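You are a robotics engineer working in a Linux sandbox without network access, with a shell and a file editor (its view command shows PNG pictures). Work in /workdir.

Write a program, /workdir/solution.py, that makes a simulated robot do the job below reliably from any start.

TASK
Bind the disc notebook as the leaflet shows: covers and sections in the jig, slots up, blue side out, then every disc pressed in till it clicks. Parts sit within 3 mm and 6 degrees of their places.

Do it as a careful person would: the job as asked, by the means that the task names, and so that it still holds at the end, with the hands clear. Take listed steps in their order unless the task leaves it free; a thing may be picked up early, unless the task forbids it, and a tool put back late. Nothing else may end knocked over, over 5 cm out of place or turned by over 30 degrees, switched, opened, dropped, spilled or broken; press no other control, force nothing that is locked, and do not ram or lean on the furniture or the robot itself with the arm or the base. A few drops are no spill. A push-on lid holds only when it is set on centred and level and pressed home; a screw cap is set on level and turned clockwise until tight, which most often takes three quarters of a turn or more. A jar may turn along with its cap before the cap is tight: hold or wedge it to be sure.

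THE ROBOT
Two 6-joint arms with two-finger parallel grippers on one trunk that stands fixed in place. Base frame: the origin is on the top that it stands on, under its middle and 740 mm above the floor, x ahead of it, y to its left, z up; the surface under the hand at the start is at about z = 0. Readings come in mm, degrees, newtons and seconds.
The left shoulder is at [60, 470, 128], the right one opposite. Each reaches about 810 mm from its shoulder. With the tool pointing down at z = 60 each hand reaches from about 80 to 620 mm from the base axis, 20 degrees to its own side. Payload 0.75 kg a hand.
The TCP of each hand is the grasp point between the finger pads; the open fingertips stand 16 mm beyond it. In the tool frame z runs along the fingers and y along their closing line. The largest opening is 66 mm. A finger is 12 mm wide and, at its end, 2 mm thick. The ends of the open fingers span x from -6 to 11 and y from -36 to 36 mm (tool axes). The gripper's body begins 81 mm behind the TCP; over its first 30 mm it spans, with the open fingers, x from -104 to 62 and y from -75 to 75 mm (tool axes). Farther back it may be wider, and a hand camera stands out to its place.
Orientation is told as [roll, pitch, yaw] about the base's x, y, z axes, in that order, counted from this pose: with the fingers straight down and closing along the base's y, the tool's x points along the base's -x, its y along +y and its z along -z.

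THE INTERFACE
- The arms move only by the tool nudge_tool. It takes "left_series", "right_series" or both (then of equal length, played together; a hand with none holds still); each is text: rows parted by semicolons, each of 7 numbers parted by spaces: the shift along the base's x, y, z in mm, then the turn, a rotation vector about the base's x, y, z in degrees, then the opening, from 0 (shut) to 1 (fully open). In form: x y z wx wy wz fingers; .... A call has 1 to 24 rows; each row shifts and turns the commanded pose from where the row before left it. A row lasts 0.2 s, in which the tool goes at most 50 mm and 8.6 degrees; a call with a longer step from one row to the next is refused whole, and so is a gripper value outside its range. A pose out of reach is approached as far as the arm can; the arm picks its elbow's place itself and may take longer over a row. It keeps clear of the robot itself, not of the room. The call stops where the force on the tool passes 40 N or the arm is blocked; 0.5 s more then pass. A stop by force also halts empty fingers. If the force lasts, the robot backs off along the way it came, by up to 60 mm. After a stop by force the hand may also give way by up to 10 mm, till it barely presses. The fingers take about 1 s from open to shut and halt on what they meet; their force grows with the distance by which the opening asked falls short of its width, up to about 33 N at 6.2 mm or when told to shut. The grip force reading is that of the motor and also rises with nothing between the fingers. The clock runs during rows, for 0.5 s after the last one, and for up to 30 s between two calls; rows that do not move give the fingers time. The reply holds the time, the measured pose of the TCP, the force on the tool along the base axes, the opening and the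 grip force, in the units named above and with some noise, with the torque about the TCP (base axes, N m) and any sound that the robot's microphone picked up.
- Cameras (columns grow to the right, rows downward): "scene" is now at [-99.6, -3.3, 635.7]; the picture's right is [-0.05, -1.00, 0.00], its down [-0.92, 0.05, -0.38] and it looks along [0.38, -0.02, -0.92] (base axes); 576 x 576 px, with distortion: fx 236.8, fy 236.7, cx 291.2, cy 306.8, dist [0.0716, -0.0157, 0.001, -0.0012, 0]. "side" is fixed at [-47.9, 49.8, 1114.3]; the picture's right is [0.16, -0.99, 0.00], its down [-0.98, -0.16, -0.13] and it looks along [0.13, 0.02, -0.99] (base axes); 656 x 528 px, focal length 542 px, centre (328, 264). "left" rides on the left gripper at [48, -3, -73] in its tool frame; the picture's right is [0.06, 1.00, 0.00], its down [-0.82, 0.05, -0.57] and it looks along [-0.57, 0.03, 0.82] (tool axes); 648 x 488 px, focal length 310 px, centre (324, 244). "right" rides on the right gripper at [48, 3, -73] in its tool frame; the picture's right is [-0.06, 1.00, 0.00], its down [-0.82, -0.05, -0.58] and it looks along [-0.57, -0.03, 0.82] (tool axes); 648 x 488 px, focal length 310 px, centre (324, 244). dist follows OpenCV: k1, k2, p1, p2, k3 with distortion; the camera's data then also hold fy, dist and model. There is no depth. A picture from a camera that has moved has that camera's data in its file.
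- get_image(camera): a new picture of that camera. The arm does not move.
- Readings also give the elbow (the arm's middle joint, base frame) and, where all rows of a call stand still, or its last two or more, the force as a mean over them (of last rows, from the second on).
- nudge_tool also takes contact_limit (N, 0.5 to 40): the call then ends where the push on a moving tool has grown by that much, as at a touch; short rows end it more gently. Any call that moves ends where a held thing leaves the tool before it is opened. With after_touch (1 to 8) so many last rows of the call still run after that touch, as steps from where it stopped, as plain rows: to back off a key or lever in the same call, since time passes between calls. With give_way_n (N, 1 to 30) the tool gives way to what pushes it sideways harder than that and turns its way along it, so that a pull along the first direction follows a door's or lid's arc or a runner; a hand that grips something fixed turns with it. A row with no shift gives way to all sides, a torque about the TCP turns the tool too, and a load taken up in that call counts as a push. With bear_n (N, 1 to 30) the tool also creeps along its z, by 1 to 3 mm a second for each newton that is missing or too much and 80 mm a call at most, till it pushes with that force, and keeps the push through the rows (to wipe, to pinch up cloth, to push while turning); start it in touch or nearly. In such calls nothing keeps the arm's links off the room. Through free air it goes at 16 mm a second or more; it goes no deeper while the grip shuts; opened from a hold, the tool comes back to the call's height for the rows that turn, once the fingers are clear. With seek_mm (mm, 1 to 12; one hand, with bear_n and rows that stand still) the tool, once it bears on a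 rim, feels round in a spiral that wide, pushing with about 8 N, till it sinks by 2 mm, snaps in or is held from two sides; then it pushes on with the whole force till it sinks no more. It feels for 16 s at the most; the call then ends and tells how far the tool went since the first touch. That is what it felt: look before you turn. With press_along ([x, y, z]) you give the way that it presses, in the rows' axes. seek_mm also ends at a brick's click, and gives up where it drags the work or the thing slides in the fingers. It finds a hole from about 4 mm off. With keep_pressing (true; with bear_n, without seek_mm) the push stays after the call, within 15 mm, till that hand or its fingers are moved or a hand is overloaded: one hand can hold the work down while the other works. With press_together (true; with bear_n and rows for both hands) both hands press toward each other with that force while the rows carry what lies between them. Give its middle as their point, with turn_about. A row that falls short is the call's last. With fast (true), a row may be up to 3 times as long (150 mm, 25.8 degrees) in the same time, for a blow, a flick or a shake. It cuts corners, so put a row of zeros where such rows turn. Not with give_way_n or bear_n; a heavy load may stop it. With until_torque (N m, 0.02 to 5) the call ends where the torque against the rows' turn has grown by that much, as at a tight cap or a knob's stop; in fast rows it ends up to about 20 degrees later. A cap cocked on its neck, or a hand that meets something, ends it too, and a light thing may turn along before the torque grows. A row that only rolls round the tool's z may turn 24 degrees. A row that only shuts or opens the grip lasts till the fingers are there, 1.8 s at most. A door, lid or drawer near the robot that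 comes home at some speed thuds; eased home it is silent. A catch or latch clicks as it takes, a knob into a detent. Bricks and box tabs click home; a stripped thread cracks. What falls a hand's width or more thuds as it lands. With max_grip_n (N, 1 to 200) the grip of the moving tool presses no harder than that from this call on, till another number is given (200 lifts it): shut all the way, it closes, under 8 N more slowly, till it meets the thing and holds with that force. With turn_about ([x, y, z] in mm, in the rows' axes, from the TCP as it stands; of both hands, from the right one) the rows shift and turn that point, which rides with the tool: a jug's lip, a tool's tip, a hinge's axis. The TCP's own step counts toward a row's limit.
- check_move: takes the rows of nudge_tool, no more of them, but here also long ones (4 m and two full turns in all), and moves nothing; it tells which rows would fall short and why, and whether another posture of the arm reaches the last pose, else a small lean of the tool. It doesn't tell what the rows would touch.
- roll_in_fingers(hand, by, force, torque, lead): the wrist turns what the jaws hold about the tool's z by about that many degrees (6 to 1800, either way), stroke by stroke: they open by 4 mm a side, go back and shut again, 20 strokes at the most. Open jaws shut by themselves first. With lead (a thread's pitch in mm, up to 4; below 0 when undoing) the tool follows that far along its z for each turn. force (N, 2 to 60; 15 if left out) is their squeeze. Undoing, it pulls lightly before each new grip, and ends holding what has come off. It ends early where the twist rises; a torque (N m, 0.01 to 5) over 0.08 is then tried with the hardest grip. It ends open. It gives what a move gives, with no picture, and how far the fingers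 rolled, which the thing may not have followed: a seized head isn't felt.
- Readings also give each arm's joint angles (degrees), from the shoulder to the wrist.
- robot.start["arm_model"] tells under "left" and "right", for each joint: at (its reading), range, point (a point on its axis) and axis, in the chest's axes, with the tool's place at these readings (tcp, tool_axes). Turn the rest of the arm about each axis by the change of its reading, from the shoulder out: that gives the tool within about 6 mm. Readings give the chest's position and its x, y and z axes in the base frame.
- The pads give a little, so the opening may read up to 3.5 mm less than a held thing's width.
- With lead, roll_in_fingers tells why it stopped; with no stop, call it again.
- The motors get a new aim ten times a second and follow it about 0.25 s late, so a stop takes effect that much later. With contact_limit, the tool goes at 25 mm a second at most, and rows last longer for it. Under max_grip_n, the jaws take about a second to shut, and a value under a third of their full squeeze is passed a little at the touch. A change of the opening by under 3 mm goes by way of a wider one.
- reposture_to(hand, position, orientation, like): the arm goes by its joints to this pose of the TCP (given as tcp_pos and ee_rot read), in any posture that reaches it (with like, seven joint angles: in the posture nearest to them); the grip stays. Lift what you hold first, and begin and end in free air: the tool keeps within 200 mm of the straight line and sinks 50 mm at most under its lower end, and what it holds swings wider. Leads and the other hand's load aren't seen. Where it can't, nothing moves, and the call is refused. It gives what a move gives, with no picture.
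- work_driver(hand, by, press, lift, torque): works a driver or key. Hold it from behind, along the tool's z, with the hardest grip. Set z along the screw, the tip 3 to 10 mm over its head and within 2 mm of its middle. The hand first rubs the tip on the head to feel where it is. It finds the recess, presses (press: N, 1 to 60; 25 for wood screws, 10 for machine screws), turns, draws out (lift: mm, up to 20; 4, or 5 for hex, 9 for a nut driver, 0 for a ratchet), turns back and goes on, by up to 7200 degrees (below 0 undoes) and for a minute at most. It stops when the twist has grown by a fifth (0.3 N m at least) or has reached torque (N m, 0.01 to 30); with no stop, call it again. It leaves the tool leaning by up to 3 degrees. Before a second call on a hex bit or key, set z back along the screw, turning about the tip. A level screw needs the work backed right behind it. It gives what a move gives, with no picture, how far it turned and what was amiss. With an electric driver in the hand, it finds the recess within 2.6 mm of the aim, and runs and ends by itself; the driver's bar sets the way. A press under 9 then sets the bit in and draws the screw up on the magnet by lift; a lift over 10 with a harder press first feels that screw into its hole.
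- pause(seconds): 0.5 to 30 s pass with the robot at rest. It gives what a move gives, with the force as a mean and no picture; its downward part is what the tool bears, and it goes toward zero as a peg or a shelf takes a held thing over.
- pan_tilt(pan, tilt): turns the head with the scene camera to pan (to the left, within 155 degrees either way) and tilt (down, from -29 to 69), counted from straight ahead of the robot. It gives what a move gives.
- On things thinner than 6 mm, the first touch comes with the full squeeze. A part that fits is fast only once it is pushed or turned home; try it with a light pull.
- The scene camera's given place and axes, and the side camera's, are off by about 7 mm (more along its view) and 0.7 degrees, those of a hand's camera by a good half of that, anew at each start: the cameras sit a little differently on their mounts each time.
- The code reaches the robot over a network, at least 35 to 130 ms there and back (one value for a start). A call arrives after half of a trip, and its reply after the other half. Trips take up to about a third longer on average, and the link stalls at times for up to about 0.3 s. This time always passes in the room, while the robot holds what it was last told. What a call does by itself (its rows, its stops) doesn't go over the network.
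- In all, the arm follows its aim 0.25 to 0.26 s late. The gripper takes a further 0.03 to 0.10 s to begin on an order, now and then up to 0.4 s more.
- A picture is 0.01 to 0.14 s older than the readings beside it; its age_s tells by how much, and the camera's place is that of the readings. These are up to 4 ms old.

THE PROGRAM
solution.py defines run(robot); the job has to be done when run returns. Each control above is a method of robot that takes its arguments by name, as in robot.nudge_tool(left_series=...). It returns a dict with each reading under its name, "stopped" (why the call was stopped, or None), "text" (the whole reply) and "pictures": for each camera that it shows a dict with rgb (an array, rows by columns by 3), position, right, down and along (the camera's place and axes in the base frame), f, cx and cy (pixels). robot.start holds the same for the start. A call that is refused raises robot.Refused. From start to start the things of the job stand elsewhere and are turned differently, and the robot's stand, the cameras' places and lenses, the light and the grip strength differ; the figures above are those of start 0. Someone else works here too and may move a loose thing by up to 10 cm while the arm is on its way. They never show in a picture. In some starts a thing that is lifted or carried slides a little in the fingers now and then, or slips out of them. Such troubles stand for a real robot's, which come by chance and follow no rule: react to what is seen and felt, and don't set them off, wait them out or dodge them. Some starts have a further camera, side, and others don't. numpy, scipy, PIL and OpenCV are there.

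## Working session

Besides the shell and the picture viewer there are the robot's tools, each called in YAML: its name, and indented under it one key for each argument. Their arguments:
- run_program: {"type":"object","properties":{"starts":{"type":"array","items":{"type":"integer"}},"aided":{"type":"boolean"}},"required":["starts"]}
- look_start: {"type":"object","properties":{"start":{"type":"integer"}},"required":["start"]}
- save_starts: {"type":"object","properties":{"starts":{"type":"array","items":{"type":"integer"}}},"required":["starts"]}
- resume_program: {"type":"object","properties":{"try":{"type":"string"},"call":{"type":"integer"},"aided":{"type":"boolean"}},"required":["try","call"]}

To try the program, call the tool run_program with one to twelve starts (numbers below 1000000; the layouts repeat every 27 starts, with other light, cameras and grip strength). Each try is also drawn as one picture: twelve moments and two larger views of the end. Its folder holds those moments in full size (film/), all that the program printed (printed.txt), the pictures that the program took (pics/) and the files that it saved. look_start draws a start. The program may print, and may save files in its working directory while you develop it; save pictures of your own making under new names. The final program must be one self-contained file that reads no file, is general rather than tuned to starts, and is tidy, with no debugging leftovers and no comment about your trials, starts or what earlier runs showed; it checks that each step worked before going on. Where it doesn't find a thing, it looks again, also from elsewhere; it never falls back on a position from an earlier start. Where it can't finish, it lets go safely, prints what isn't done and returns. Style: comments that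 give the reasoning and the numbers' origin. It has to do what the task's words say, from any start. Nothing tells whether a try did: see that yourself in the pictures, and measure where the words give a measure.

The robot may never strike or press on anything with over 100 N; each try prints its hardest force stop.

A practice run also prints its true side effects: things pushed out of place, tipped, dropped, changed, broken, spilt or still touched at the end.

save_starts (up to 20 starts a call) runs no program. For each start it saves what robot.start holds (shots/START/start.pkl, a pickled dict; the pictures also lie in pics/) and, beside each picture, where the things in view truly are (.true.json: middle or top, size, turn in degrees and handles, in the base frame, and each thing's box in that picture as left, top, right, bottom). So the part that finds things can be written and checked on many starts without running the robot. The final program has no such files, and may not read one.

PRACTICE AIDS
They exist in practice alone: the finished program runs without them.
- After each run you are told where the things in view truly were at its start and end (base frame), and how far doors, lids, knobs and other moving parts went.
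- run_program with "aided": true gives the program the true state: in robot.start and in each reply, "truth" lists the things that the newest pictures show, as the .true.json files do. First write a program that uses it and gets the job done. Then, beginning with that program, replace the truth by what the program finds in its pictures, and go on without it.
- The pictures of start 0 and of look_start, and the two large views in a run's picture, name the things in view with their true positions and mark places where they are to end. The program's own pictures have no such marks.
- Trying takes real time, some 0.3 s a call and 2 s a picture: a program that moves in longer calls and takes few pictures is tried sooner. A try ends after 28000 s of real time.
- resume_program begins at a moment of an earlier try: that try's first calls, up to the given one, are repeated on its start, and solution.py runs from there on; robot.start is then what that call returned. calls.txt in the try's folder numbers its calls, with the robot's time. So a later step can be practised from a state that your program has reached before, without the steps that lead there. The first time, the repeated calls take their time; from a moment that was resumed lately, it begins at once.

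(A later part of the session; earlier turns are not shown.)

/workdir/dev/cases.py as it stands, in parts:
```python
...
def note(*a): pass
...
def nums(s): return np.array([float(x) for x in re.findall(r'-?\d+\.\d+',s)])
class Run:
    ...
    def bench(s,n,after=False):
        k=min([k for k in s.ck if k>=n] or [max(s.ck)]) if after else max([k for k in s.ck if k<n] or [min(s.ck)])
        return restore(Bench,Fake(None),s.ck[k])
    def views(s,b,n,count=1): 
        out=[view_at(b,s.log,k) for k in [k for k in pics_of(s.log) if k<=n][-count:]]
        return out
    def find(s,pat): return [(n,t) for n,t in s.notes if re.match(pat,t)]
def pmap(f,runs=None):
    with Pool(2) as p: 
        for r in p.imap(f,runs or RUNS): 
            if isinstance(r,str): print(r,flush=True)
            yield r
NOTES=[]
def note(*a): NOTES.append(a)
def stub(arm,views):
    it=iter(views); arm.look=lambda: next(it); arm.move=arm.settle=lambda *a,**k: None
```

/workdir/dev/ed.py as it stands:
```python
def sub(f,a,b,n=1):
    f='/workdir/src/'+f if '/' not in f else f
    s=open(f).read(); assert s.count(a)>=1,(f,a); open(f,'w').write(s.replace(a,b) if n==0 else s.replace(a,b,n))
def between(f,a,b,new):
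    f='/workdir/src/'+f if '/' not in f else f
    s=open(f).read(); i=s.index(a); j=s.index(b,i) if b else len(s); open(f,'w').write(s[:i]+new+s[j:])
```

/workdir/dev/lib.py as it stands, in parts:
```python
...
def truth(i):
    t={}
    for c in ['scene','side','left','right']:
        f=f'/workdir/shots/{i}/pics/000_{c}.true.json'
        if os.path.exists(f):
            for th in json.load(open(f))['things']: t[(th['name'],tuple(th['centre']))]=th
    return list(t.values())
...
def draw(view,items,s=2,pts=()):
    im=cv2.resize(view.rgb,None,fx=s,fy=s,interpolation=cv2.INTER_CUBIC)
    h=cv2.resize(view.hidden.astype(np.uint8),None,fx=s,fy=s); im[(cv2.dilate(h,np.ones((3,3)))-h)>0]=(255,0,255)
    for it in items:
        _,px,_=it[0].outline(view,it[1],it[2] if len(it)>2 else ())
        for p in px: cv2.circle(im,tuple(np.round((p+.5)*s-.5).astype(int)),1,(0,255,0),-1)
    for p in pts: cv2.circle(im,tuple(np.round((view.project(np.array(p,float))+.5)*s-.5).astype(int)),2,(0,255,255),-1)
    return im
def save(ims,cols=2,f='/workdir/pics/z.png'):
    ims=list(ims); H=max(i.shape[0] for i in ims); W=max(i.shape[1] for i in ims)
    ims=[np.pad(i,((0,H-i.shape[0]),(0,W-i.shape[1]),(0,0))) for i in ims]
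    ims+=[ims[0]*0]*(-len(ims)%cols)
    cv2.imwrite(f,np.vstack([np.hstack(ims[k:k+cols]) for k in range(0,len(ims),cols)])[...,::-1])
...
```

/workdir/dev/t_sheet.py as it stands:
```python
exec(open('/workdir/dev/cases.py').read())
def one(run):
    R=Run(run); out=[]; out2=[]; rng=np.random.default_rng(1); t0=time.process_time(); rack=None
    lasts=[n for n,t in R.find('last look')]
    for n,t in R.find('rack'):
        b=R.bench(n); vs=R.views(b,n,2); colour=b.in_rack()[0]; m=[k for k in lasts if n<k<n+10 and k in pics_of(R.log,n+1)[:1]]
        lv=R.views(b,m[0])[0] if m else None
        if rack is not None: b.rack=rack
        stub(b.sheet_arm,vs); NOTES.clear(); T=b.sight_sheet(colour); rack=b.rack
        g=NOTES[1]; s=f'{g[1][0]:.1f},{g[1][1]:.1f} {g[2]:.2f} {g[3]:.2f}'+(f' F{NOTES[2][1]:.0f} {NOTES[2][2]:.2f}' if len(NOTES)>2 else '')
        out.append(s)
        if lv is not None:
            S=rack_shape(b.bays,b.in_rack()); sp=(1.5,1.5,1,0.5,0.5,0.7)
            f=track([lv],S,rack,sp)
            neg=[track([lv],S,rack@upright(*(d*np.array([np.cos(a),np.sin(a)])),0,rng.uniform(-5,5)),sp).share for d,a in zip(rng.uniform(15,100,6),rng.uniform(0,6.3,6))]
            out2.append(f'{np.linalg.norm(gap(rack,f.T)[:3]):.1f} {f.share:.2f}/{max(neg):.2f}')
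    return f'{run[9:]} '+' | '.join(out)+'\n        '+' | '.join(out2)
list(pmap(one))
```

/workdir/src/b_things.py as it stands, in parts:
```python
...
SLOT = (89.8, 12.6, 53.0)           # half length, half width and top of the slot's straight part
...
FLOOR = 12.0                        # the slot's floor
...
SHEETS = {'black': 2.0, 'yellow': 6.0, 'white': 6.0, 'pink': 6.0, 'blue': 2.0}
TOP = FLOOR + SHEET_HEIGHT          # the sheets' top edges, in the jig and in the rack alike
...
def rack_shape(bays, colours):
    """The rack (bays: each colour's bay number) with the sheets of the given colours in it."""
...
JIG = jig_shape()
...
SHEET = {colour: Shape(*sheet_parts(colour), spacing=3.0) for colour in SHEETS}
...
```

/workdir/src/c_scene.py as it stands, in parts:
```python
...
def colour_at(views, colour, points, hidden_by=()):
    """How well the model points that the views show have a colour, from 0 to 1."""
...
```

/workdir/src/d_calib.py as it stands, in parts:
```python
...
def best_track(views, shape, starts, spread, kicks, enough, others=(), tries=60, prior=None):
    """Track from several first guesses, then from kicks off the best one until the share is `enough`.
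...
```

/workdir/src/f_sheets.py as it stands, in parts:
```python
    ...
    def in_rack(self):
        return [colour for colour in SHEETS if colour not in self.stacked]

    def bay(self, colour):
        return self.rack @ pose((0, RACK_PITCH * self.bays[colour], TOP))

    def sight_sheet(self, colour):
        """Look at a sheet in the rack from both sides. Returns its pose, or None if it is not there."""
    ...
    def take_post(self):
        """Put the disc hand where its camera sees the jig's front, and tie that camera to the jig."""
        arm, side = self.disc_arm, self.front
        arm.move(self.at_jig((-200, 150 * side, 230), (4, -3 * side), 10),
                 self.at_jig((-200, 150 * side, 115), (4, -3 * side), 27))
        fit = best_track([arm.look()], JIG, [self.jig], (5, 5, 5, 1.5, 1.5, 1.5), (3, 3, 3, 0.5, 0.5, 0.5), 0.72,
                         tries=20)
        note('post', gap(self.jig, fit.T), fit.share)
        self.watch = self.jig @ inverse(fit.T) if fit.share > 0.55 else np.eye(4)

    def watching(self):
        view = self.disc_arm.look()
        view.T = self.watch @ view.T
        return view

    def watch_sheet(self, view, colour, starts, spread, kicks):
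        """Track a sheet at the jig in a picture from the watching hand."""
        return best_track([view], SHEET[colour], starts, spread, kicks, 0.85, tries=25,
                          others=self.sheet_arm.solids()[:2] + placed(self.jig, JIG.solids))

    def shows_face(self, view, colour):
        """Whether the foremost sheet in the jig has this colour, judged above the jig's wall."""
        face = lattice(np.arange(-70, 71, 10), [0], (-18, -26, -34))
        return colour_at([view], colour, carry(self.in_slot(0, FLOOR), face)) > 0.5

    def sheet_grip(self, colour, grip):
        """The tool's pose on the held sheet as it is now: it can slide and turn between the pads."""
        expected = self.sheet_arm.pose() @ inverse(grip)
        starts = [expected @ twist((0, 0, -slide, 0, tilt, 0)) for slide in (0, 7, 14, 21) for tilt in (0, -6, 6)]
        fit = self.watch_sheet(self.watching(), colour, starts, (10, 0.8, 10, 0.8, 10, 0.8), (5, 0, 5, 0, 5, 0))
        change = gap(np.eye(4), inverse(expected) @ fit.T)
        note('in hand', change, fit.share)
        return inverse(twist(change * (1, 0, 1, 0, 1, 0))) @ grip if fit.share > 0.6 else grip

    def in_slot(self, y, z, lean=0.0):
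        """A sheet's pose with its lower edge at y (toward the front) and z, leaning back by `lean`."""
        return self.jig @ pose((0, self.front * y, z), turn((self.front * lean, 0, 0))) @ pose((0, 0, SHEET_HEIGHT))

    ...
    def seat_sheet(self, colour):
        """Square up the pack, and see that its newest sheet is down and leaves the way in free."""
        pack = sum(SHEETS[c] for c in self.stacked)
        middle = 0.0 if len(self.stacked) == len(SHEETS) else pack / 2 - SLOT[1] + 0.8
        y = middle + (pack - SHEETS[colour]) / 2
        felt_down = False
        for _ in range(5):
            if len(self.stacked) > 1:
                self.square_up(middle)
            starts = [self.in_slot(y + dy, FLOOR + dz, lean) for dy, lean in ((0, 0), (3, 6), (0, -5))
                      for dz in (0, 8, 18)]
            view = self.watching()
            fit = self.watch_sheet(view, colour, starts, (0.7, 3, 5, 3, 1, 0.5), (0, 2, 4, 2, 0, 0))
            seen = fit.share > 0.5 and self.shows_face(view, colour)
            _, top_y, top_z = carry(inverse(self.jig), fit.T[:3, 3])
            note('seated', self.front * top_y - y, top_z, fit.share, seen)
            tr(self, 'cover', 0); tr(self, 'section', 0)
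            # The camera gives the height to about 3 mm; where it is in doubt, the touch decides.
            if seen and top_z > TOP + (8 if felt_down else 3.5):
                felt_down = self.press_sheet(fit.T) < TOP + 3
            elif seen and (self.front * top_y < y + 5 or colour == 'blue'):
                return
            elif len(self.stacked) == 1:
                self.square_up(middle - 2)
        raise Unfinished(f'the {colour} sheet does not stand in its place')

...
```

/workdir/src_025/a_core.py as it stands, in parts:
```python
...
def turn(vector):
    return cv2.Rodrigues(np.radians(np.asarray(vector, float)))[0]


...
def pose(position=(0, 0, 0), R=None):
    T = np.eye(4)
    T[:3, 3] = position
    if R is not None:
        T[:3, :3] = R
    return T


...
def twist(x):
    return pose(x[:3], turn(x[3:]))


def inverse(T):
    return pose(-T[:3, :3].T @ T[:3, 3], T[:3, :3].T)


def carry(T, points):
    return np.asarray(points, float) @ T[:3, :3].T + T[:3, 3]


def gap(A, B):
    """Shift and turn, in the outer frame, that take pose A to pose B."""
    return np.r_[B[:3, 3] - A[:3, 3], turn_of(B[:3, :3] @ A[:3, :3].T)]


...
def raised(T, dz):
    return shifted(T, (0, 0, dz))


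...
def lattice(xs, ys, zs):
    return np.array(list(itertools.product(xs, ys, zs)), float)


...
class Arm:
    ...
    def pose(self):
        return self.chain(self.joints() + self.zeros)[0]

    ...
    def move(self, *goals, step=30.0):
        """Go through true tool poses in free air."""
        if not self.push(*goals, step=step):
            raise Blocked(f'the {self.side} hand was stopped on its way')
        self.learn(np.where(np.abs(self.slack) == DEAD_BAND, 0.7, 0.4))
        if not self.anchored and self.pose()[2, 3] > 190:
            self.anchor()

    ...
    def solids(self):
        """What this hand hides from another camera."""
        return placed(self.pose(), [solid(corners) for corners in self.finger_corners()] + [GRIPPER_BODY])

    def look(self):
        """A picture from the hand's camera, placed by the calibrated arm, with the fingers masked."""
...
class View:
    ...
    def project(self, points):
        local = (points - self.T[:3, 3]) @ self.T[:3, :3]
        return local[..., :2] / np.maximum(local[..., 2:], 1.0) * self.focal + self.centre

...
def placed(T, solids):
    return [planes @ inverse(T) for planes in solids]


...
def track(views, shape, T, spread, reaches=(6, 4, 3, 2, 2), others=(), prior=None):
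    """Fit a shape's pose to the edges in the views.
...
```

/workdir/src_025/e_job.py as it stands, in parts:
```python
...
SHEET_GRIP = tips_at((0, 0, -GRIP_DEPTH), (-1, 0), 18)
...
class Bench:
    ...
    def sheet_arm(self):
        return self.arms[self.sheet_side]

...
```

```bash
cd /workdir && cat > dev/v1.py <<'E'
exec(open('/workdir/dev/cases.py').read())
R=Run('022_start52'); ims=[]
ns=[n for n,t in R.find('rack')]; print(ns)
for n in (ns[0],ns[2],ns[3],ns[4]):
    b=R.bench(n,True); v=R.views(b,n,2)[0]
    ims.append(draw(v,[(SHEET['pink'],b.rack@pose((0,45*b.bays['pink'],TOP)))],1))
b=R.bench(ns[0],True); print(b.bays)
save(ims)
E
python3 dev/v1.py; grep -v "nudge" runs/022_start52/notes.txt | sed -n 44,62p | cut -c1-170
```

```text
[52, 58, 87, 124, 164, 199]
{'black': 1, 'yellow': 0, 'white': -2, 'pink': 2, 'blue': -1}
[124] rack [ 86.12 267.17 110.15] 70.92 0.58
[124] white [ 0.00  0.13  0.00  0.16  0.05 -0.09] 0.94 1.0
[128] last look [ 0.18 -0.06  0.98  0.26  0.77  0.13] 0.98 0.83
[132] taken [-0.35  0.75  0.26 -0.13  0.17  0.05] 5.1
[135] in hand [-1.60  0.11 -3.39 -0.41 -0.96  0.32] 0.9
[141] in hand [-0.54  0.46  0.88  0.10  0.70  0.19] 0.98
[145] lowered [-0.21 -0.32  0.94 -0.01 -0.23 -0.08] [-0.7, -1.9, 2.3] 36.43
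[157] pinch 13.5 [-0.26 -0.48 -0.78  0.01  0.29  0.00]
[160] seated -1.86 111.86 0.81 True
[160] CHECKPOINT white wall 292 sim 266.0
[164] rack [ 87.61 266.82 112.42] 70.91 0.61
[164] pink [-20.75   0.07   0.11   0.32  -0.01   0.04] 0.87 1.0
[167] last look [ 0.30 -0.10  0.16  0.10  0.50  0.06] 0.98 1.0
[171] taken [-0.33  0.58 -2.63  0.36  0.06 -0.27] 5.3
[175] in hand [-1.42  0.07  0.48  0.10  0.40  0.29] 0.97
[180] in hand [-0.39  0.58  0.05  0.11 -0.15  0.21] 0.98
[183] lowered [-0.10  0.07  0.95 -0.02 -0.07  0.06] [-0.5, -1.6, 3.4] 39.47
[192] pinch 19.6 [ 0.04  1.24 -1.93  0.62  0.55 -0.10]
[195] seated 1.2 113.59 0.74 True
```

View /workdir/pics/z.png

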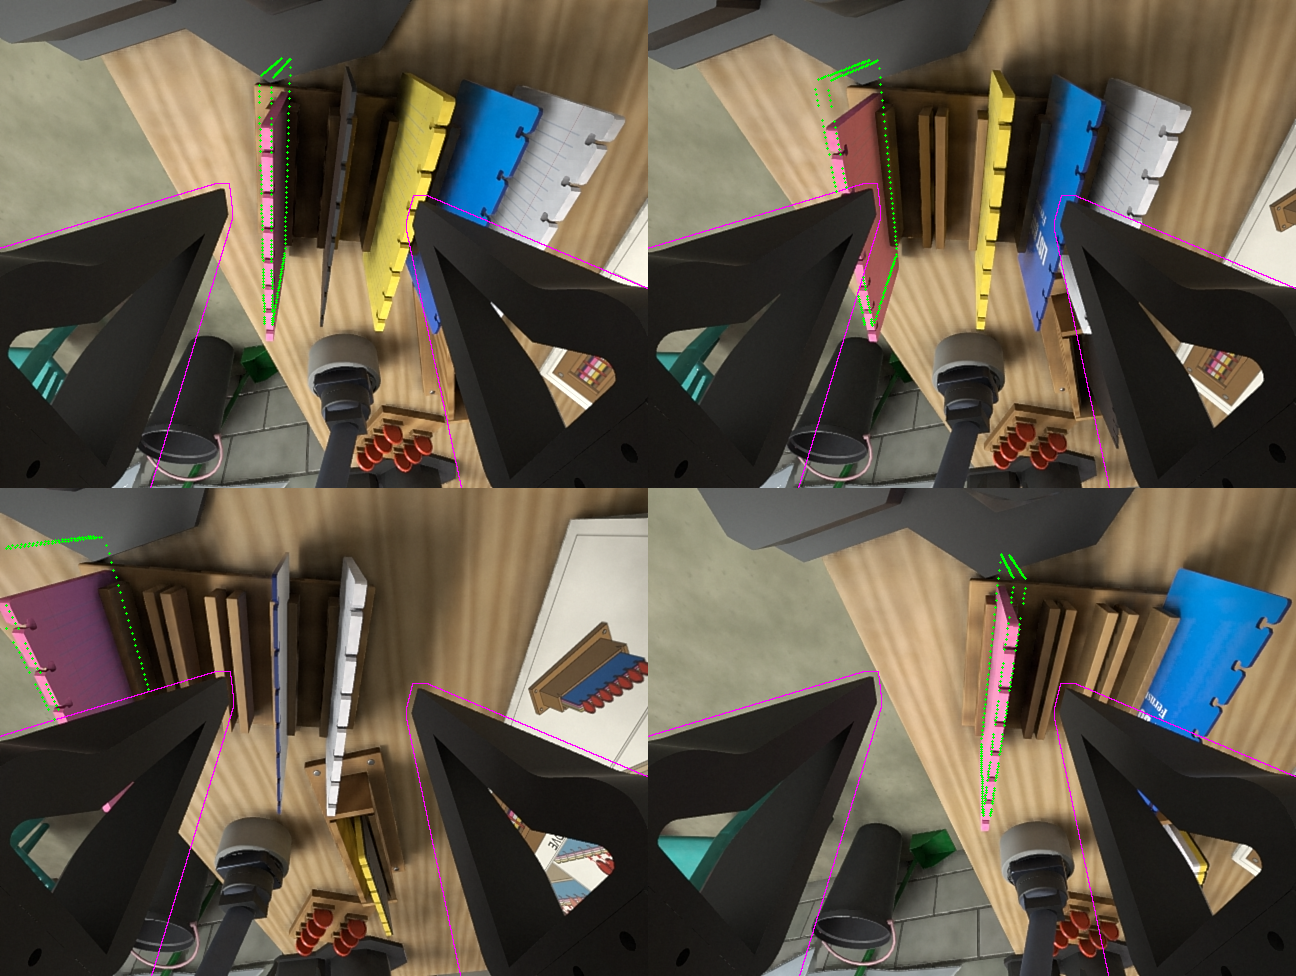

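```bash
cd /workdir && cat > dev/v1.py <<'E'
exec(open('/workdir/dev/lib.py').read())
for i in range(27):
    t=truth(i); sh={th['name'].split()[0]:th for th in t if 'cover' in th['name'] or 'section' in th['name']}
    C=np.array([th['centre'][:2] for th in sh.values()]); yaw=np.radians(np.median([th['yaw']%180 for th in sh.values()]))
    a=C@[np.cos(yaw),np.sin(yaw)]; print(i,dict(zip(sh,np.round(a-np.median(a)).astype(int).tolist())),[th['tilt'] for th in sh.values()])
E
python3 dev/v1.py
```

```text
0 {'black': 0, 'yellow': 0, 'white': 0, 'pink': 0, 'blue': 0} [2, 0, 0, 0, 2]
1 {'black': 0, 'yellow': 0, 'white': -1, 'pink': 1, 'blue': 0} [2, 0, 0, 0, 2]
2 {'black': 0, 'yellow': 0, 'white': 0, 'pink': 0, 'blue': 0} [2, 0, 0, 0, 2]
3 {'black': 0, 'yellow': 0, 'white': 0, 'pink': 0, 'blue': 0} [2, 0, 0, 0, 2]
4 {'black': 0, 'yellow': 1, 'white': 0, 'pink': 0, 'blue': 0} [2, 0, 0, 0, 2]
5 {'black': 0, 'yellow': 0, 'white': 0, 'pink': 1, 'blue': -1} [2, 0, 0, 0, 2]
6 {'black': 0, 'yellow': 0, 'white': 0, 'pink': 0, 'blue': 0} [2, 0, 0, 0, 2]
7 {'black': 0, 'yellow': 0, 'white': 1, 'pink': -1, 'blue': 0} [2, 0, 0, 0, 2]
8 {'black': 0, 'yellow': 0, 'white': 0, 'pink': -1, 'blue': 1} [2, 0, 0, 0, 2]
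9 {'black': 0, 'yellow': 0, 'white': 1, 'pink': 0, 'blue': 0} [2, 0, 0, 0, 2]
10 {'black': 1, 'yellow': 0, 'white': -1, 'pink': 0, 'blue': 0} [2, 0, 0, 0, 2]
11 {'black': 0, 'yellow': 0, 'white': 1, 'pink': -1, 'blue': 0} [2, 0, 0, 0, 2]
12 {'black': 0, 'yellow': 0, 'white': 0, 'pink': -1, 'blue': 0} [2, 0, 0, 0, 2]
13 {'black': 1, 'yellow': 0, 'white': 0, 'pink': 1, 'blue': 0} [2, 0, 0, 0, 2]
14 {'black': 0, 'yellow': 0, 'white': 0, 'pink': 0, 'blue': 1} [2, 0, 0, 0, 2]
15 {'black': 0, 'yellow': 0, 'white': 0, 'pink': 0, 'blue': 0} [2, 0, 0, 0, 2]
16 {'black': -1, 'yellow': 0, 'white': 0, 'pink': -1, 'blue': 0} [2, 0, 0, 0, 2]
17 {'black': 0, 'yellow': 0, 'white': 1, 'pink': 0, 'blue': 0} [2, 0, 0, 0, 2]
18 {'black': 0, 'yellow': 0, 'white': -1, 'pink': 0, 'blue': -1} [2, 0, 0, 0, 2]
19 {'black': 0, 'yellow': 0, 'white': 0, 'pink': 0, 'blue': 0} [2, 0, 0, 0, 2]
20 {'black': 0, 'yellow': 0, 'white': 0, 'pink': 0, 'blue': 0} [2, 0, 0, 0, 2]
21 {'black': 0, 'yellow': 0, 'white': -1, 'pink': 0, 'blue': 0} [2, 0, 0, 0, 2]
22 {'black': 1, 'yellow': 0, 'white': 0, 'pink': 1, 'blue': 0} [2, 0, 0, 0, 2]
23 {'black': 0, 'yellow': 0, 'white': 0, 'pink': 0, 'blue': 0} [2, 0, 0, 0, 2]
24 {'black': 0, 'yellow': 0, 'white': -1, 'pink': 0, 'blue': 0} [2, 0, 0, 0, 2]
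25 {'black': 1, 'yellow': 0, 'white': 0, 'pink': -21, 'blue': 0} [2, 0, 0, 0, 2]
26 {'black': 0, 'yellow': 0, 'white': 1, 'pink': -1, 'blue': 0} [2, 0, 0, 0, 2]
```

```bash
cd /workdir && cat > dev/v1.py <<'E'
exec(open('/workdir/dev/cases.py').read())
ims=[]
for run in ('022_start46','025_start2017'):
    R=Run(run); n,t=R.find('rack')[-1]; b=R.bench(n); vs=R.views(b,n,2); stub(b.sheet_arm,vs); b.sight_sheet('blue')
    others = placed(b.rack, rack_shape(b.bays, []).solids)
    for y in (0,-2.5,2.5):
        f=track(vs,SHEET['blue'],b.bay('blue')@pose((0,y,0),turn((-0.8*y,0,0))),(4, 3, 0.7, 2, 0.3, 0.7),(3,2,2),others); print(y,gap(np.eye(4),inverse(b.bay('blue'))@f.T),f.share)
        if y<1:
            for v in vs:
                c=v.project(carry(b.bay('blue'),(40,0,0))).astype(int)*4
                ims.append(draw(v,[(SHEET['blue'],f.T,others)],4)[100:900,c[0]-150:c[0]+150])
save(ims,4)
E
python3 dev/v1.py
```

```text
0 [-0.71 -0.29  0.10  0.24 -0.24 -0.06] 0.8246913580246914
-2.5 [-1.15 -2.37  0.59  1.54 -0.20 -0.22] 0.5636792452830188
2.5 [ 0.06  1.71  0.23 -1.20  0.16 -0.04] 0.6271604938271605
0 [-0.13 -0.79  0.59  0.27  0.00 -0.02] 0.5851851851851851
-2.5 [-0.51 -2.81  0.52  1.70 -0.20 -0.05] 0.8246913580246914
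2.5 [-0.06  2.63  0.39 -2.14  0.08  0.09] 0.2961165048543689
```

View /workdir/pics/z.png

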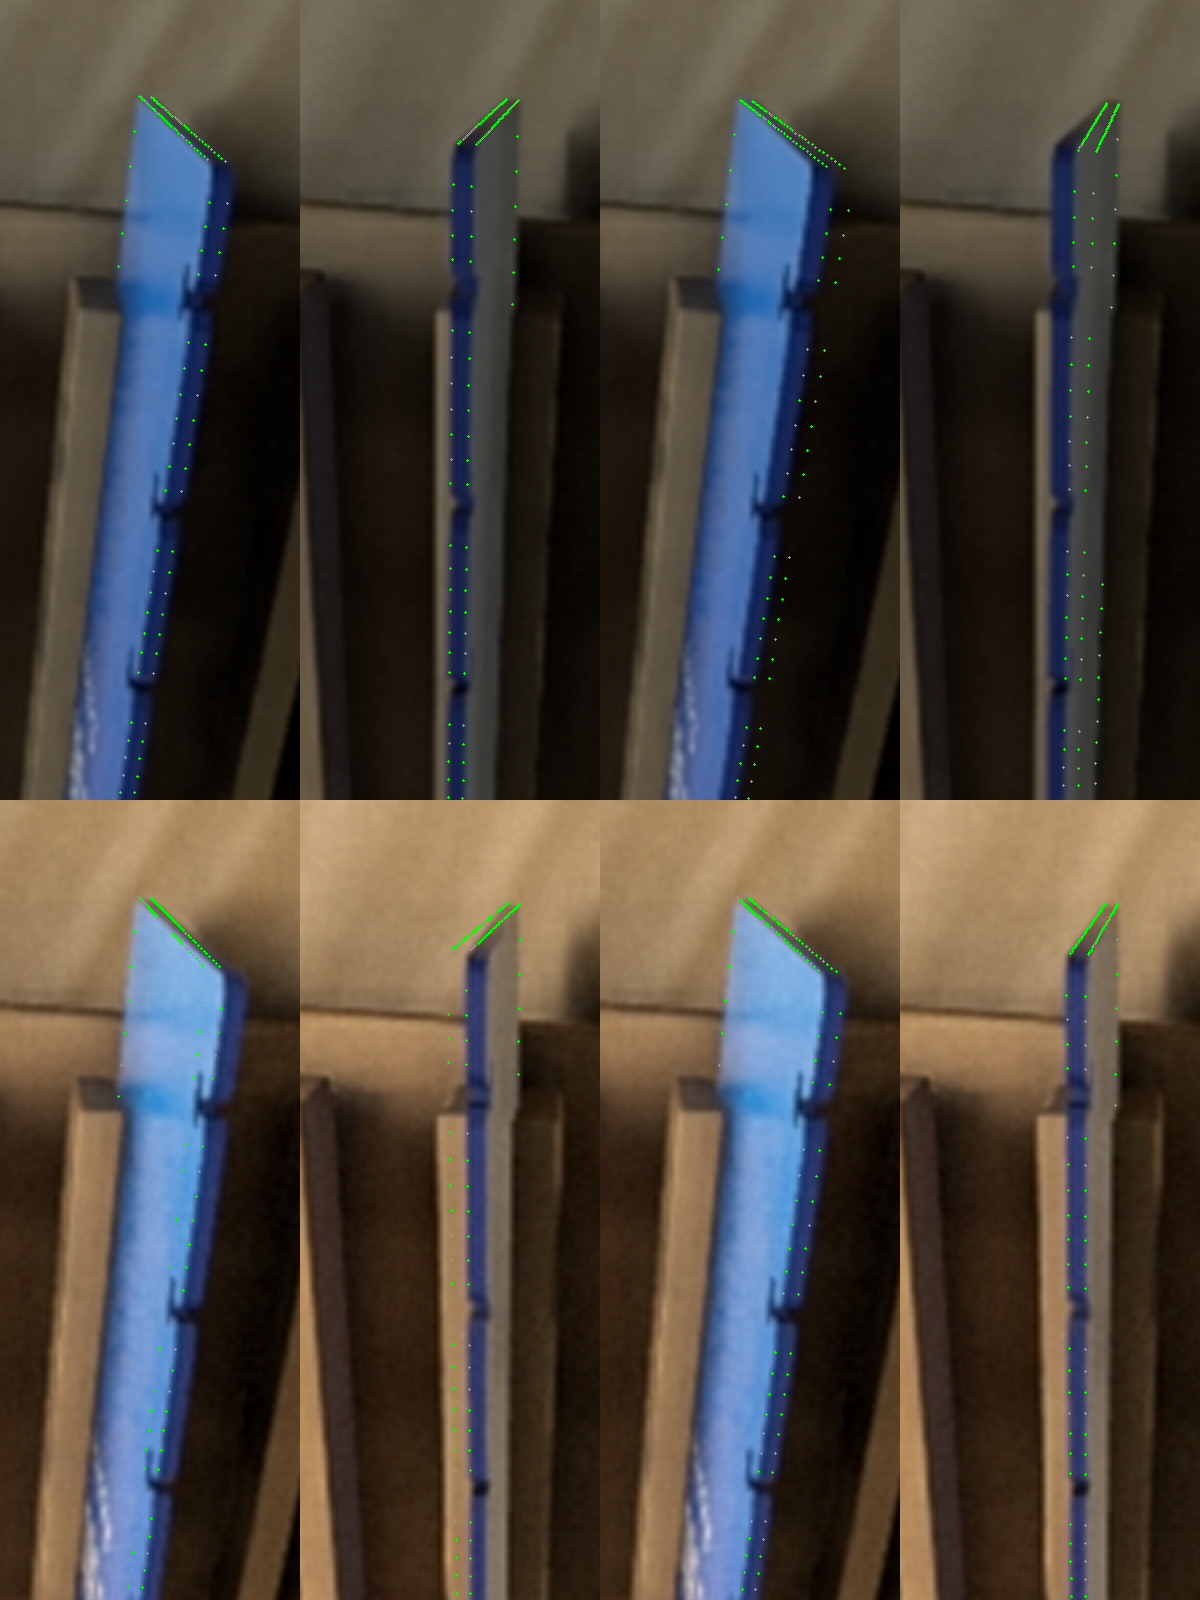

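```bash
cd /workdir && cat > /tmp/e.py <<'E'
exec(open('/workdir/dev/ed.py').read())
between('f_sheets.py','            view = arm.look()\n            fit = track([view], SHEET[colour], sheet, (1, 2, 1, 2','            arm.move(raised(sheet, 90) @ SHEET_GRIP)','''            # One last look, in case the rack has been moved meanwhile.
            fit = track([arm.look()], rack_shape(self.bays, self.in_rack()), self.rack, (1.5, 1.5, 1, 0.5, 0.5, 0.7))
            note('last look', gap(self.rack, fit.T), fit.share)
            if fit.share > 0.5:
                return sheet @ SHEET_GRIP
''')
E
python3 /tmp/e.py
cat > dev/t_post.py <<'E'
exec(open('/workdir/dev/cases.py').read())
def one(run):
    R=Run(run); n,t=R.find('post')[0]; b=R.bench(n); v=R.views(b,n)[0]; out=[t[5:]]
    for sp in ((3,3,3,.4,.4,.4),):
        f=best_track([v],JIG,[b.jig],sp,(2.5,2.5,2.5,.3,.3,.3),0.8,tries=20,prior=b.jig)
        out.append(f'{gap(b.jig,f.T)} {f.share:.2f}')
    return f'{run[9:]} '+' | '.join(out)
list(pmap(one))
E
time python3 dev/t_post.py
```

```text
28 [ 0.40 -0.22 -0.20  0.01  0.03  0.18] 0.79 | [ 0.38 -0.25 -0.19  0.00  0.01  0.16] 0.79
32 [ 1.81 -4.15 -2.25 -0.23  0.04 -0.10] 0.78 | [ 1.91 -4.01 -2.27 -0.19  0.02 -0.07] 0.78
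39 [-3.35  0.91 -1.09  0.13  0.36 -0.17] 0.73 | [-3.11  0.97 -1.07  0.12  0.18 -0.13] 0.74
40 [-0.80  0.89  1.16  0.30  0.23  0.16] 0.8 | [-0.77  0.81  1.18  0.27  0.15  0.13] 0.80
44 [-1.72  1.47  0.12  0.21  0.63  0.13] 0.82 | [-1.55  1.41  0.12  0.19  0.41  0.07] 0.80
45 [ 2.17 -1.57 -2.63 -0.22 -0.11  0.06] 0.79 | [ 2.11 -1.56 -2.61 -0.20 -0.07  0.07] 0.80
46 [-0.59  0.41 -0.69  0.05  0.37  0.08] 0.78 | [-0.49  0.40 -0.70  0.04  0.25  0.05] 0.77
48 [-0.12 -1.61  0.65 -0.03  0.26 -0.10] 0.71 | [ 0.02 -1.50  0.62 -0.00  0.16 -0.09] 0.71
50 [ 2.66 -2.35 -2.56 -0.28 -0.27  0.04] 0.81 | [ 2.50 -2.39 -2.53 -0.26 -0.14  0.04] 0.81
51 [ 0.25 -1.41 -1.15 -0.13  0.08  0.03] 0.77 | [ 0.36 -1.31 -1.17 -0.12  0.04  0.04] 0.79
52 [ 0.98 -2.22 -1.69 -0.17  0.04  0.15] 0.85 | [ 0.98 -2.21 -1.67 -0.16  0.02  0.14] 0.84
53 [ 1.17 -1.70 -2.85 -0.01  0.12  0.39] 0.7 | [ 1.02 -1.93 -2.73 -0.05  0.07  0.29] 0.70
1001 [-1.00 -1.86 -0.89 -0.09  0.83  0.06] 0.6 | [-0.46 -1.54 -0.78  0.02  0.30  0.11] 0.60
1002 [ 0.58 -0.12 -1.10  0.01  0.03 -0.03] 0.81 | [ 0.52 -0.16 -1.07  0.01  0.01 -0.02] 0.82
1003 [ 1.55 -4.09 -3.71 -0.38  0.74  0.08] 0.61 | [ 2.19 -3.70 -3.78 -0.29  0.19  0.14] 0.64
1004 [ 2.42 -2.89 -1.90  0.01  0.06  0.17] 0.79 | [ 2.39 -2.97 -1.89 -0.01  0.05  0.13] 0.79
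1005 [-2.05  0.87  1.33  0.28  0.70  0.09] 0.7 | [-1.72  0.91  1.23  0.25  0.34  0.01] 0.69
1006 [ 1.39 -2.85 -2.55 -0.08  0.06  0.12] 0.78 | [ 1.40 -2.86 -2.54 -0.08  0.04  0.11] 0.78
1007 [-1.30  0.07  0.95  0.21  0.21  0.22] 0.82 | [-1.24  0.03  0.96  0.19  0.13  0.18] 0.82
1008 [ 1.30 -3.09 -2.26 -0.22 -0.00  0.02] 0.74 | [ 1.33 -2.95 -2.21 -0.15 -0.01  0.04] 0.74
1009 [0.09 0.30 1.35 0.22 0.22 0.06] 0.73 | [0.13 0.23 1.35 0.19 0.14 0.03] 0.73
1010 [ 2.05 -2.78 -2.51 -0.26  0.07  0.22] 0.77 | [ 2.03 -2.78 -2.47 -0.23  0.05  0.21] 0.76
1011 [-3.18  0.95 -1.03  0.06  0.56 -0.10] 0.73 | [-2.95  1.02 -1.05  0.08  0.33 -0.07] 0.74
1012 [-0.59  1.26  0.91  0.19  0.24  0.15] 0.73 | [-0.54  1.18  0.91  0.15  0.13  0.11] 0.73
2013 [ 4.28 -4.88 -4.66 -0.55 -0.06  0.07] 0.75 | [ 4.42 -4.61 -4.71 -0.47 -0.08  0.13] 0.77
2014 [ 0.06 -1.80 -0.78  0.01  0.11  0.06] 0.75 | [ 0.12 -1.78 -0.78  0.02  0.07  0.05] 0.75
2015 [-2.86  1.06  1.03  0.20  0.45  0.18] 0.71 | [-2.64  1.07  0.94  0.16  0.26  0.11] 0.70
2016 [ 1.69 -1.22 -1.57 -0.02  0.07  0.04] 0.77 | [ 1.68 -1.25 -1.53 -0.02  0.03  0.03] 0.78
2017 [-0.43  0.18 -0.65  0.10  0.46  0.10] 0.73 | [-0.22  0.21 -0.68  0.09  0.24  0.06] 0.73
2018 [ 0.65 -1.89 -2.34 -0.07  0.44  0.20] 0.72 | [ 0.72 -1.90 -2.30 -0.07  0.29  0.16] 0.72
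2019 [ 0.05 -0.89  0.90  0.29  0.20  0.21] 0.64 | [ 0.10 -1.03  0.87  0.22  0.13  0.13] 0.66
2020 [ 3.99 -3.60 -4.52 -0.59  0.01  0.01] 0.73 | [ 4.09 -3.33 -4.58 -0.50  0.00  0.05] 0.74
2021 [ 1.64 -2.37 -3.34 -0.22 -0.12  0.16] 0.73 | [ 1.57 -2.40 -3.30 -0.21 -0.09  0.15] 0.74
2022 [ 0.21 -1.06  0.02  0.04  0.04  0.09] 0.78 | [ 0.23 -1.07  0.02  0.03  0.03  0.08] 0.79
2023 [-0.40 -6.52  2.17 -1.09 -2.84 -0.91] 0.68 | [ 0.49 -2.70 -1.44 -0.10  0.20  0.06] 0.76
2024 [ 1.30 -2.57 -2.17 -0.01  0.21  0.28] 0.61 | [ 1.34 -2.58 -2.15 -0.01  0.13  0.23] 0.60
real	0m5.488s
user	0m8.785s
sys	0m1.477s
```

```bash
cd /workdir && cat > /tmp/e.py <<'E'
exec(open('/workdir/dev/ed.py').read())
between('f_sheets.py','        fit = best_track([arm.look()], JIG, [self.jig]',"        note('post'",'''        fit = best_track([arm.look()], JIG, [self.jig], (3, 3, 3, 0.4, 0.4, 0.4), (2.5, 2.5, 2.5, 0.3, 0.3, 0.3), 0.8,
                         tries=20, prior=self.jig)
''')
sub('f_sheets.py',"if fit.share > 0.55 else np.eye(4)","if fit.share > 0.5 else np.eye(4)")
between('f_sheets.py','    def watch_sheet(','    def shows_face','''    def watch_sheet(self, view, colour, expected, starts, spread, kicks):
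        """Track a sheet at the jig in a picture from the watching hand."""
        others = self.sheet_arm.solids()[:2] + placed(self.jig, JIG.solids)
        return best_track([view], SHEET[colour], starts, spread, kicks, 0.85, others, tries=25, prior=expected)

''')
between('f_sheets.py',"        expected = self.sheet_arm.pose() @ inverse(grip)","        change = gap(","""        view, expected = self.watching(), self.sheet_arm.pose() @ inverse(grip)
        for shifts in ([0], (0, -15, 15, -30, 30, -45, 45)):
            starts = [expected @ twist((x, 0, -slide, 0, tilt, 0))
                      for x, slide, tilt in lattice(shifts, (0, 7, 14, 21), (0, -6, 6))]
            fit = self.watch_sheet(view, colour, expected, starts, (10, 0.8, 10, 0.8, 10, 0.8), (5, 0, 5, 0, 5, 0))
            if fit.share > 0.7:
                break
""")
sub('f_sheets.py',"fit = self.watch_sheet(view, colour, starts, (0.7, 3, 5, 3, 1, 0.5), (0, 2, 4, 2, 0, 0))\n            seen = fit.share > 0.5 and","fit = self.watch_sheet(view, colour, self.in_slot(y, FLOOR), starts, (1.5, 4, 5, 4, 1, 0.5), (0, 2, 4, 2, 0, 0))\n            seen = fit.share > 0.6 and")
E
python3 /tmp/e.py
cat > dev/t_hand.py <<'E'
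exec(open('/workdir/dev/cases.py').read())
def one(run):
    R=Run(run); n,t=R.find('post')[0]; b=R.bench(n); v=R.views(b,n)[0]; b.front=1; stub(b.disc_arm,[v]); b.take_post(); watch=b.watch; out=[]; out2=[]
    last=None
    for n,t in R.find('in hand|seated'):
        b=R.bench(n); b.front=1; b.watch=watch; v=R.views(b,n)[0]; colour=b.in_rack()[0]; stub(b.disc_arm,[v]); NOTES.clear(); old=nums(t)
        if t.startswith('in'):
            grip=b.sheet_grip(colour,grip if last==colour else SHEET_GRIP); last=colour
            g,s=NOTES[0][1:]
            if np.abs(g-old[:6]).max()>1.5 or s<0.72: out.append(f'{colour} {g} {s:.2f} was {old}')
        else:
            b.stacked.append(colour); pack = sum(SHEETS[c] for c in b.stacked); middle = 0.0 if len(b.stacked) == 5 else pack / 2 - SLOT[1] + 0.8
            y = middle + (pack - SHEETS[colour]) / 2
            starts = [b.in_slot(y + dy, FLOOR + dz, lean) for dy, lean in ((0, 0), (3, 6), (0, -5)) for dz in (0, 8, 18)]
            view=b.watching(); fit=b.watch_sheet(view, colour, b.in_slot(y, FLOOR), starts, (1.5, 4, 5, 4, 1, 0.5), (0, 2, 4, 2, 0, 0))
            _, top_y, top_z = carry(inverse(b.jig), fit.T[:3, 3])
            face=carry(b.in_slot(0, FLOOR),lattice(np.arange(-70, 71, 10), [0], (-18, -26, -34)))
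            cs={c:colour_at([view],c,face) for c in SHEETS}
            out2.append(f'{top_y-y:.0f},{top_z:.0f} {fit.share:.2f} c{cs.pop(colour):.1f}/{max(cs.values()):.1f}')
    return f'{run[9:]} '+' | '.join(out2)+''.join('\n      '+o for o in out)
list(pmap(one))
E
time python3 dev/t_hand.py
```

```text
28 -5,111 0.93 c0.9/0.0 | 2,113 0.86 c1.0/0.0 | 2,113 0.85 c1.0/0.0 | 3,114 0.82 c1.0/0.0 | 2,112 0.93 c1.0/0.0
      black [-0.32  0.07  1.04  0.13 -0.24  0.34] 0.81 was [ 1.58  0.56  1.09 -0.09 -0.55  2.31  0.80]
      black [-0.33  0.65  0.45  0.21 -0.08  0.35] 0.84 was [-2.41  0.89  0.44  0.15  0.23  0.30  0.84]
32 -4,110 0.88 c1.0/0.0 | -2,111 0.82 c1.0/0.0 | -0,112 0.82 c1.0/0.0 | 1,113 0.72 c1.0/0.0 | 0,111 0.82 c1.0/0.0
39 -5,110 0.86 c0.9/0.0 | -1,110 0.80 c1.0/0.0 | -6,111 0.80 c1.0/0.0 | -9,111 0.81 c0.6/0.0 | 2,111 0.89 c1.0/0.0
      black [-0.73 -0.14 -0.39  0.02  0.08 -0.19] 0.79 was [ 0.78 -0.38 -0.46  0.12  0.06 -0.54  0.79]
40 -5,110 0.90 c0.9/0.1 | 3,116 0.88 c1.0/0.0 | 1,116 0.88 c1.0/0.0 | 2,113 0.82 c1.0/0.0 | 2,113 0.83 c1.0/0.0 | 2,115 0.90 c1.0/0.0 | -0,111 0.86 c1.0/0.0
44 -6,110 0.87 c0.9/0.1 | -3,111 0.87 c1.0/0.0 | 1,112 0.77 c1.0/0.0 | 0,114 0.83 c1.0/0.0 | -0,111 0.92 c1.0/0.0
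      black [ 0.86 -0.37 -0.36  0.05 -0.02  0.30] 0.82 was [-0.72 -0.14 -0.28 -0.00 -0.00  0.66  0.83]
45 -5,111 0.91 c0.9/0.0 | 1,112 0.89 c1.0/0.0 | -0,113 0.74 c1.0/0.0 | -1,114 0.74 c1.0/0.0 | -0,111 0.92 c1.0/0.0
46 -5,110 0.81 c0.9/0.0 | 2,112 0.88 c1.0/0.0 | 2,112 0.78 c1.0/0.0 | 2,114 0.80 c1.0/0.0 | -0,110 0.91 c1.0/0.0
48 -4,110 0.85 c0.9/0.0 | -0,111 0.74 c1.0/0.0 | -1,112 0.79 c1.0/0.0 | 0,113 0.71 c1.0/0.0 | -0,110 0.77 c1.0/0.0
50 -3,111 0.90 c1.0/0.0 | 0,111 0.76 c1.0/0.0 | 3,112 0.75 c1.0/0.0 | -3,112 0.75 c1.0/0.0 | 1,111 0.92 c1.0/0.0
51 -4,111 0.89 c0.9/0.0 | -1,113 0.80 c1.0/0.0 | -1,113 0.87 c1.0/0.0 | -0,114 0.81 c1.0/0.0 | 0,112 0.92 c1.0/0.0
52 -4,111 0.85 c0.9/0.0 | -0,112 0.91 c1.0/0.0 | 1,113 0.80 c1.0/0.0 | 1,114 0.78 c1.0/0.0 | 0,111 0.97 c1.0/0.0
53 -7,109 0.87 c0.9/0.1 | 1,111 0.79 c1.0/0.0 | 1,111 0.73 c1.0/0.0 | 2,113 0.71 c1.0/0.0 | 1,110 0.86 c1.0/0.0
1001 -4,110 0.87 c1.0/0.0 | -2,111 0.79 c1.0/0.0
1002 -5,110 0.89 c0.9/0.0 | 2,111 0.91 c1.0/0.0 | 1,113 0.81 c1.0/0.0 | 1,114 0.76 c1.0/0.0 | 1,111 0.89 c1.0/0.0
1003 -7,110 0.90 c0.9/0.0 | 4,111 0.82 c1.0/0.0 | -2,111 0.80 c1.0/0.0 | 4,114 0.72 c1.0/0.0 | -4,112 0.82 c1.0/0.0 | -0,110 0.81 c1.0/0.0
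      black [-0.34 -0.03 -0.83  0.02 -0.04 -0.06] 0.82 was [ 1.17  0.08 -1.08 -0.41 -0.15  0.30  0.82]
      yellow [ 0.29  0.06 -1.30  0.27  0.08  0.37] 0.96 was [ 1.94  0.15 -1.58 -0.20  0.01  0.74  0.95]
      yellow [-0.29  0.94 -0.24  0.42  0.12  1.01] 0.79 was [-2.61  2.68 -0.01 -0.19 -0.02  0.94  0.81]
      pink [ 0.02  0.16 -1.24  0.06  0.28  0.62] 0.88 was [ 1.61  0.28 -1.63 -0.37  0.17  0.96  0.88]
      blue [0.74 0.18 2.23 0.08 0.85 0.83] 0.83 was [ 2.53  0.33  1.80 -0.52  0.69  1.28  0.81]
1004 -3,110 0.87 c1.0/0.0 | -2,111 0.76 c1.0/0.0 | -1,112 0.79 c1.0/0.0 | -0,112 0.75 c1.0/0.0 | -2,115 0.86 c1.0/0.0
1005 -4,110 0.91 c0.9/0.0 | -1,111 0.80 c1.0/0.0 | -1,112 0.77 c1.0/0.0 | 0,114 0.76 c1.0/0.0 | -2,109 0.72 c1.0/0.0
      blue [-3.82  0.04 -0.37  0.29  0.19  0.37] 0.85 was [-2.30  0.10 -0.83  0.07  0.31  0.52  0.90]
      blue [ 1.91 -0.77 -1.04 -0.41 -0.30  0.66] 0.71 was [ 1.70 -0.95 -0.64 -0.58 -0.37  0.78  0.72]
1006 -4,111 0.83 c1.0/0.0 | 1,112 0.78 c1.0/0.0 | -0,112 0.78 c1.0/0.0 | 0,114 0.70 c1.0/0.0 | 1,111 0.85 c1.0/0.0
1007 -4,111 0.89 c1.0/0.0 | -0,112 0.86 c1.0/0.0 | 1,112 0.83 c1.0/0.0 | 1,114 0.86 c1.0/0.0 | -0,111 0.92 c1.0/0.0
1008 -7,109 0.91 c0.9/0.1 | 2,112 0.77 c1.0/0.0 | 4,114 0.81 c1.0/0.0 | 2,112 0.79 c1.0/0.0 | 3,124 0.92 c1.0/0.0 | -1,111 0.94 c1.0/0.0
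1009 -3,111 0.79 c0.9/0.0 | -3,111 0.76 c1.0/0.0 | -0,113 0.76 c1.0/0.0 | -1,114 0.69 c1.0/0.0 | -3,111 0.81 c1.0/0.0
1010 -7,110 0.85 c0.9/0.0 | 2,111 0.84 c1.0/0.0 | 1,112 0.79 c1.0/0.0 | 1,114 0.77 c1.0/0.0 | -0,111 0.92 c1.0/0.0
1011 -4,110 0.84 c1.0/0.0 | -2,111 0.88 c1.0/0.0 | -1,112 0.81 c1.0/0.0 | -0,113 0.77 c1.0/0.0 | -0,114 0.90 c1.0/0.0
      black [-3.00 -0.11 -1.69  0.13 -0.24 -0.33] 0.71 was [-2.42 -0.22 -1.65  0.30 -0.19 -0.83  0.72]
1012 -8,109 0.89 c0.9/0.1 | -0,116 0.86 c1.0/0.0 | -1,118 0.87 c1.0/0.0 | 0,116 0.86 c1.0/0.0 | 0,116 0.87 c1.0/0.0 | 1,112 0.84 c1.0/0.0 | -1,110 0.86 c1.0/0.0
      black [-4.25 -0.02  1.49 -0.20 -0.23  0.05] 0.79 was [-1.04  0.31  1.50 -0.27 -0.40  1.32  0.81]
      black [ 3.09 -0.72 -0.45 -0.33 -0.05  0.05] 0.77 was [ 0.15 -0.68 -0.48 -0.39  0.14  0.05  0.76]
2013 -4,110 0.91 c0.9/0.0 | 1,111 0.83 c1.0/0.0 | 0,115 0.89 c1.0/0.0 | 0,116 0.85 c1.0/0.0 | 0,116 0.89 c1.0/0.0 | -1,115 0.86 c1.0/0.0
2014 -4,111 0.89 c1.0/0.0 | -1,111 0.76 c1.0/0.0 | 0,113 0.72 c1.0/0.0 | -0,114 0.68 c1.0/0.0 | -0,112 0.86 c1.0/0.0
2015 -6,110 0.90 c0.9/0.1 | -1,111 0.85 c1.0/0.0 | 0,113 0.79 c1.0/0.0 | 1,113 0.77 c1.0/0.0 | 0,111 0.97 c1.0/0.0
      black [ 1.49 -1.28 -0.65 -0.21 -0.10  0.13] 0.80 was [-0.07 -1.04 -0.54 -0.26 -0.07  0.43  0.80]
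2016 -6,111 0.89 c0.9/0.0 | -1,111 0.82 c1.0/0.0 | -6,111 0.80 c1.0/0.0 | 1,114 0.74 c1.0/0.0 | 0,111 0.84 c1.0/0.0
2017 -6,110 0.89 c0.9/0.0 | -2,111 0.82 c1.0/0.0 | 3,112 0.82 c1.0/0.0 | 3,114 0.78 c1.0/0.0 | -1,115 0.43 c0.8/0.1 | -0,111 0.40 c0.8/0.1 | -1,112 0.46 c0.9/0.1 | -1,112 0.45 c0.9/0.1 | -1,112 0.49 c0.9/0.1
      blue [-44.91   1.01   0.00   0.58   0.04   4.31] 0.88 was [ 3.96 -0.68 -0.70  0.51  0.81 -3.38  0.66]
      blue [-2.36  0.08 -0.17 -0.30 -0.14  0.44] 0.84 was [ 4.87 -0.38  0.34 -0.18 -0.68 -0.17  0.46]
2018 -7,110 0.93 c0.9/0.0 | -1,111 0.82 c1.0/0.0 | -5,112 0.81 c1.0/0.0 | 2,114 0.80 c1.0/0.0 | -0,110 0.79 c1.0/0.0
2019 -4,110 0.86 c0.9/0.0 | 1,111 0.82 c1.0/0.0 | 1,111 0.79 c1.0/0.0 | 1,113 0.74 c1.0/0.0 | 2,111 0.82 c1.0/0.0
2020 -7,110 0.81 c0.9/0.0 | 1,111 0.81 c1.0/0.0 | 1,113 0.79 c1.0/0.0 | 1,115 0.79 c1.0/0.0
2021 -6,110 0.86 c0.9/0.0 | -5,110 0.80 c1.0/0.0 | -5,111 0.73 c1.0/0.0 | 2,113 0.69 c1.0/0.0 | -1,110 0.83 c1.0/0.0
2022 -4,110 0.91 c0.9/0.0 | 1,111 0.82 c1.0/0.0 | 0,112 0.82 c1.0/0.0 | 1,114 0.80 c1.0/0.0 | -1,111 0.90 c1.0/0.0
2023 0,122 0.33 c1.0/0.0 | -0,134 0.40 c1.0/0.0 | 4,118 0.37 c1.0/0.0 | 4,118 0.46 c1.0/0.0 | 4,110 0.36 c1.0/0.0
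      black [-1.29  0.15  0.51  0.07  0.11  0.76] 0.86 was [-25.36   0.54  -2.12   1.90  -0.99   2.07   0.81]
      black [ 1.40 -0.34 -0.58 -0.07  0.18  0.45] 0.85 was [14.66 -0.94 -3.09  2.71  0.07 -0.45  0.78]
2024 -6,110 0.83 c0.9/0.1 | -1,112 0.76 c1.0/0.0 | 1,112 0.69 c1.0/0.0 | 2,113 0.76 c1.0/0.0 | 2,115 0.82 c1.0/0.0
real	1m9.520s
user	2m11.527s
sys	0m4.253s
```

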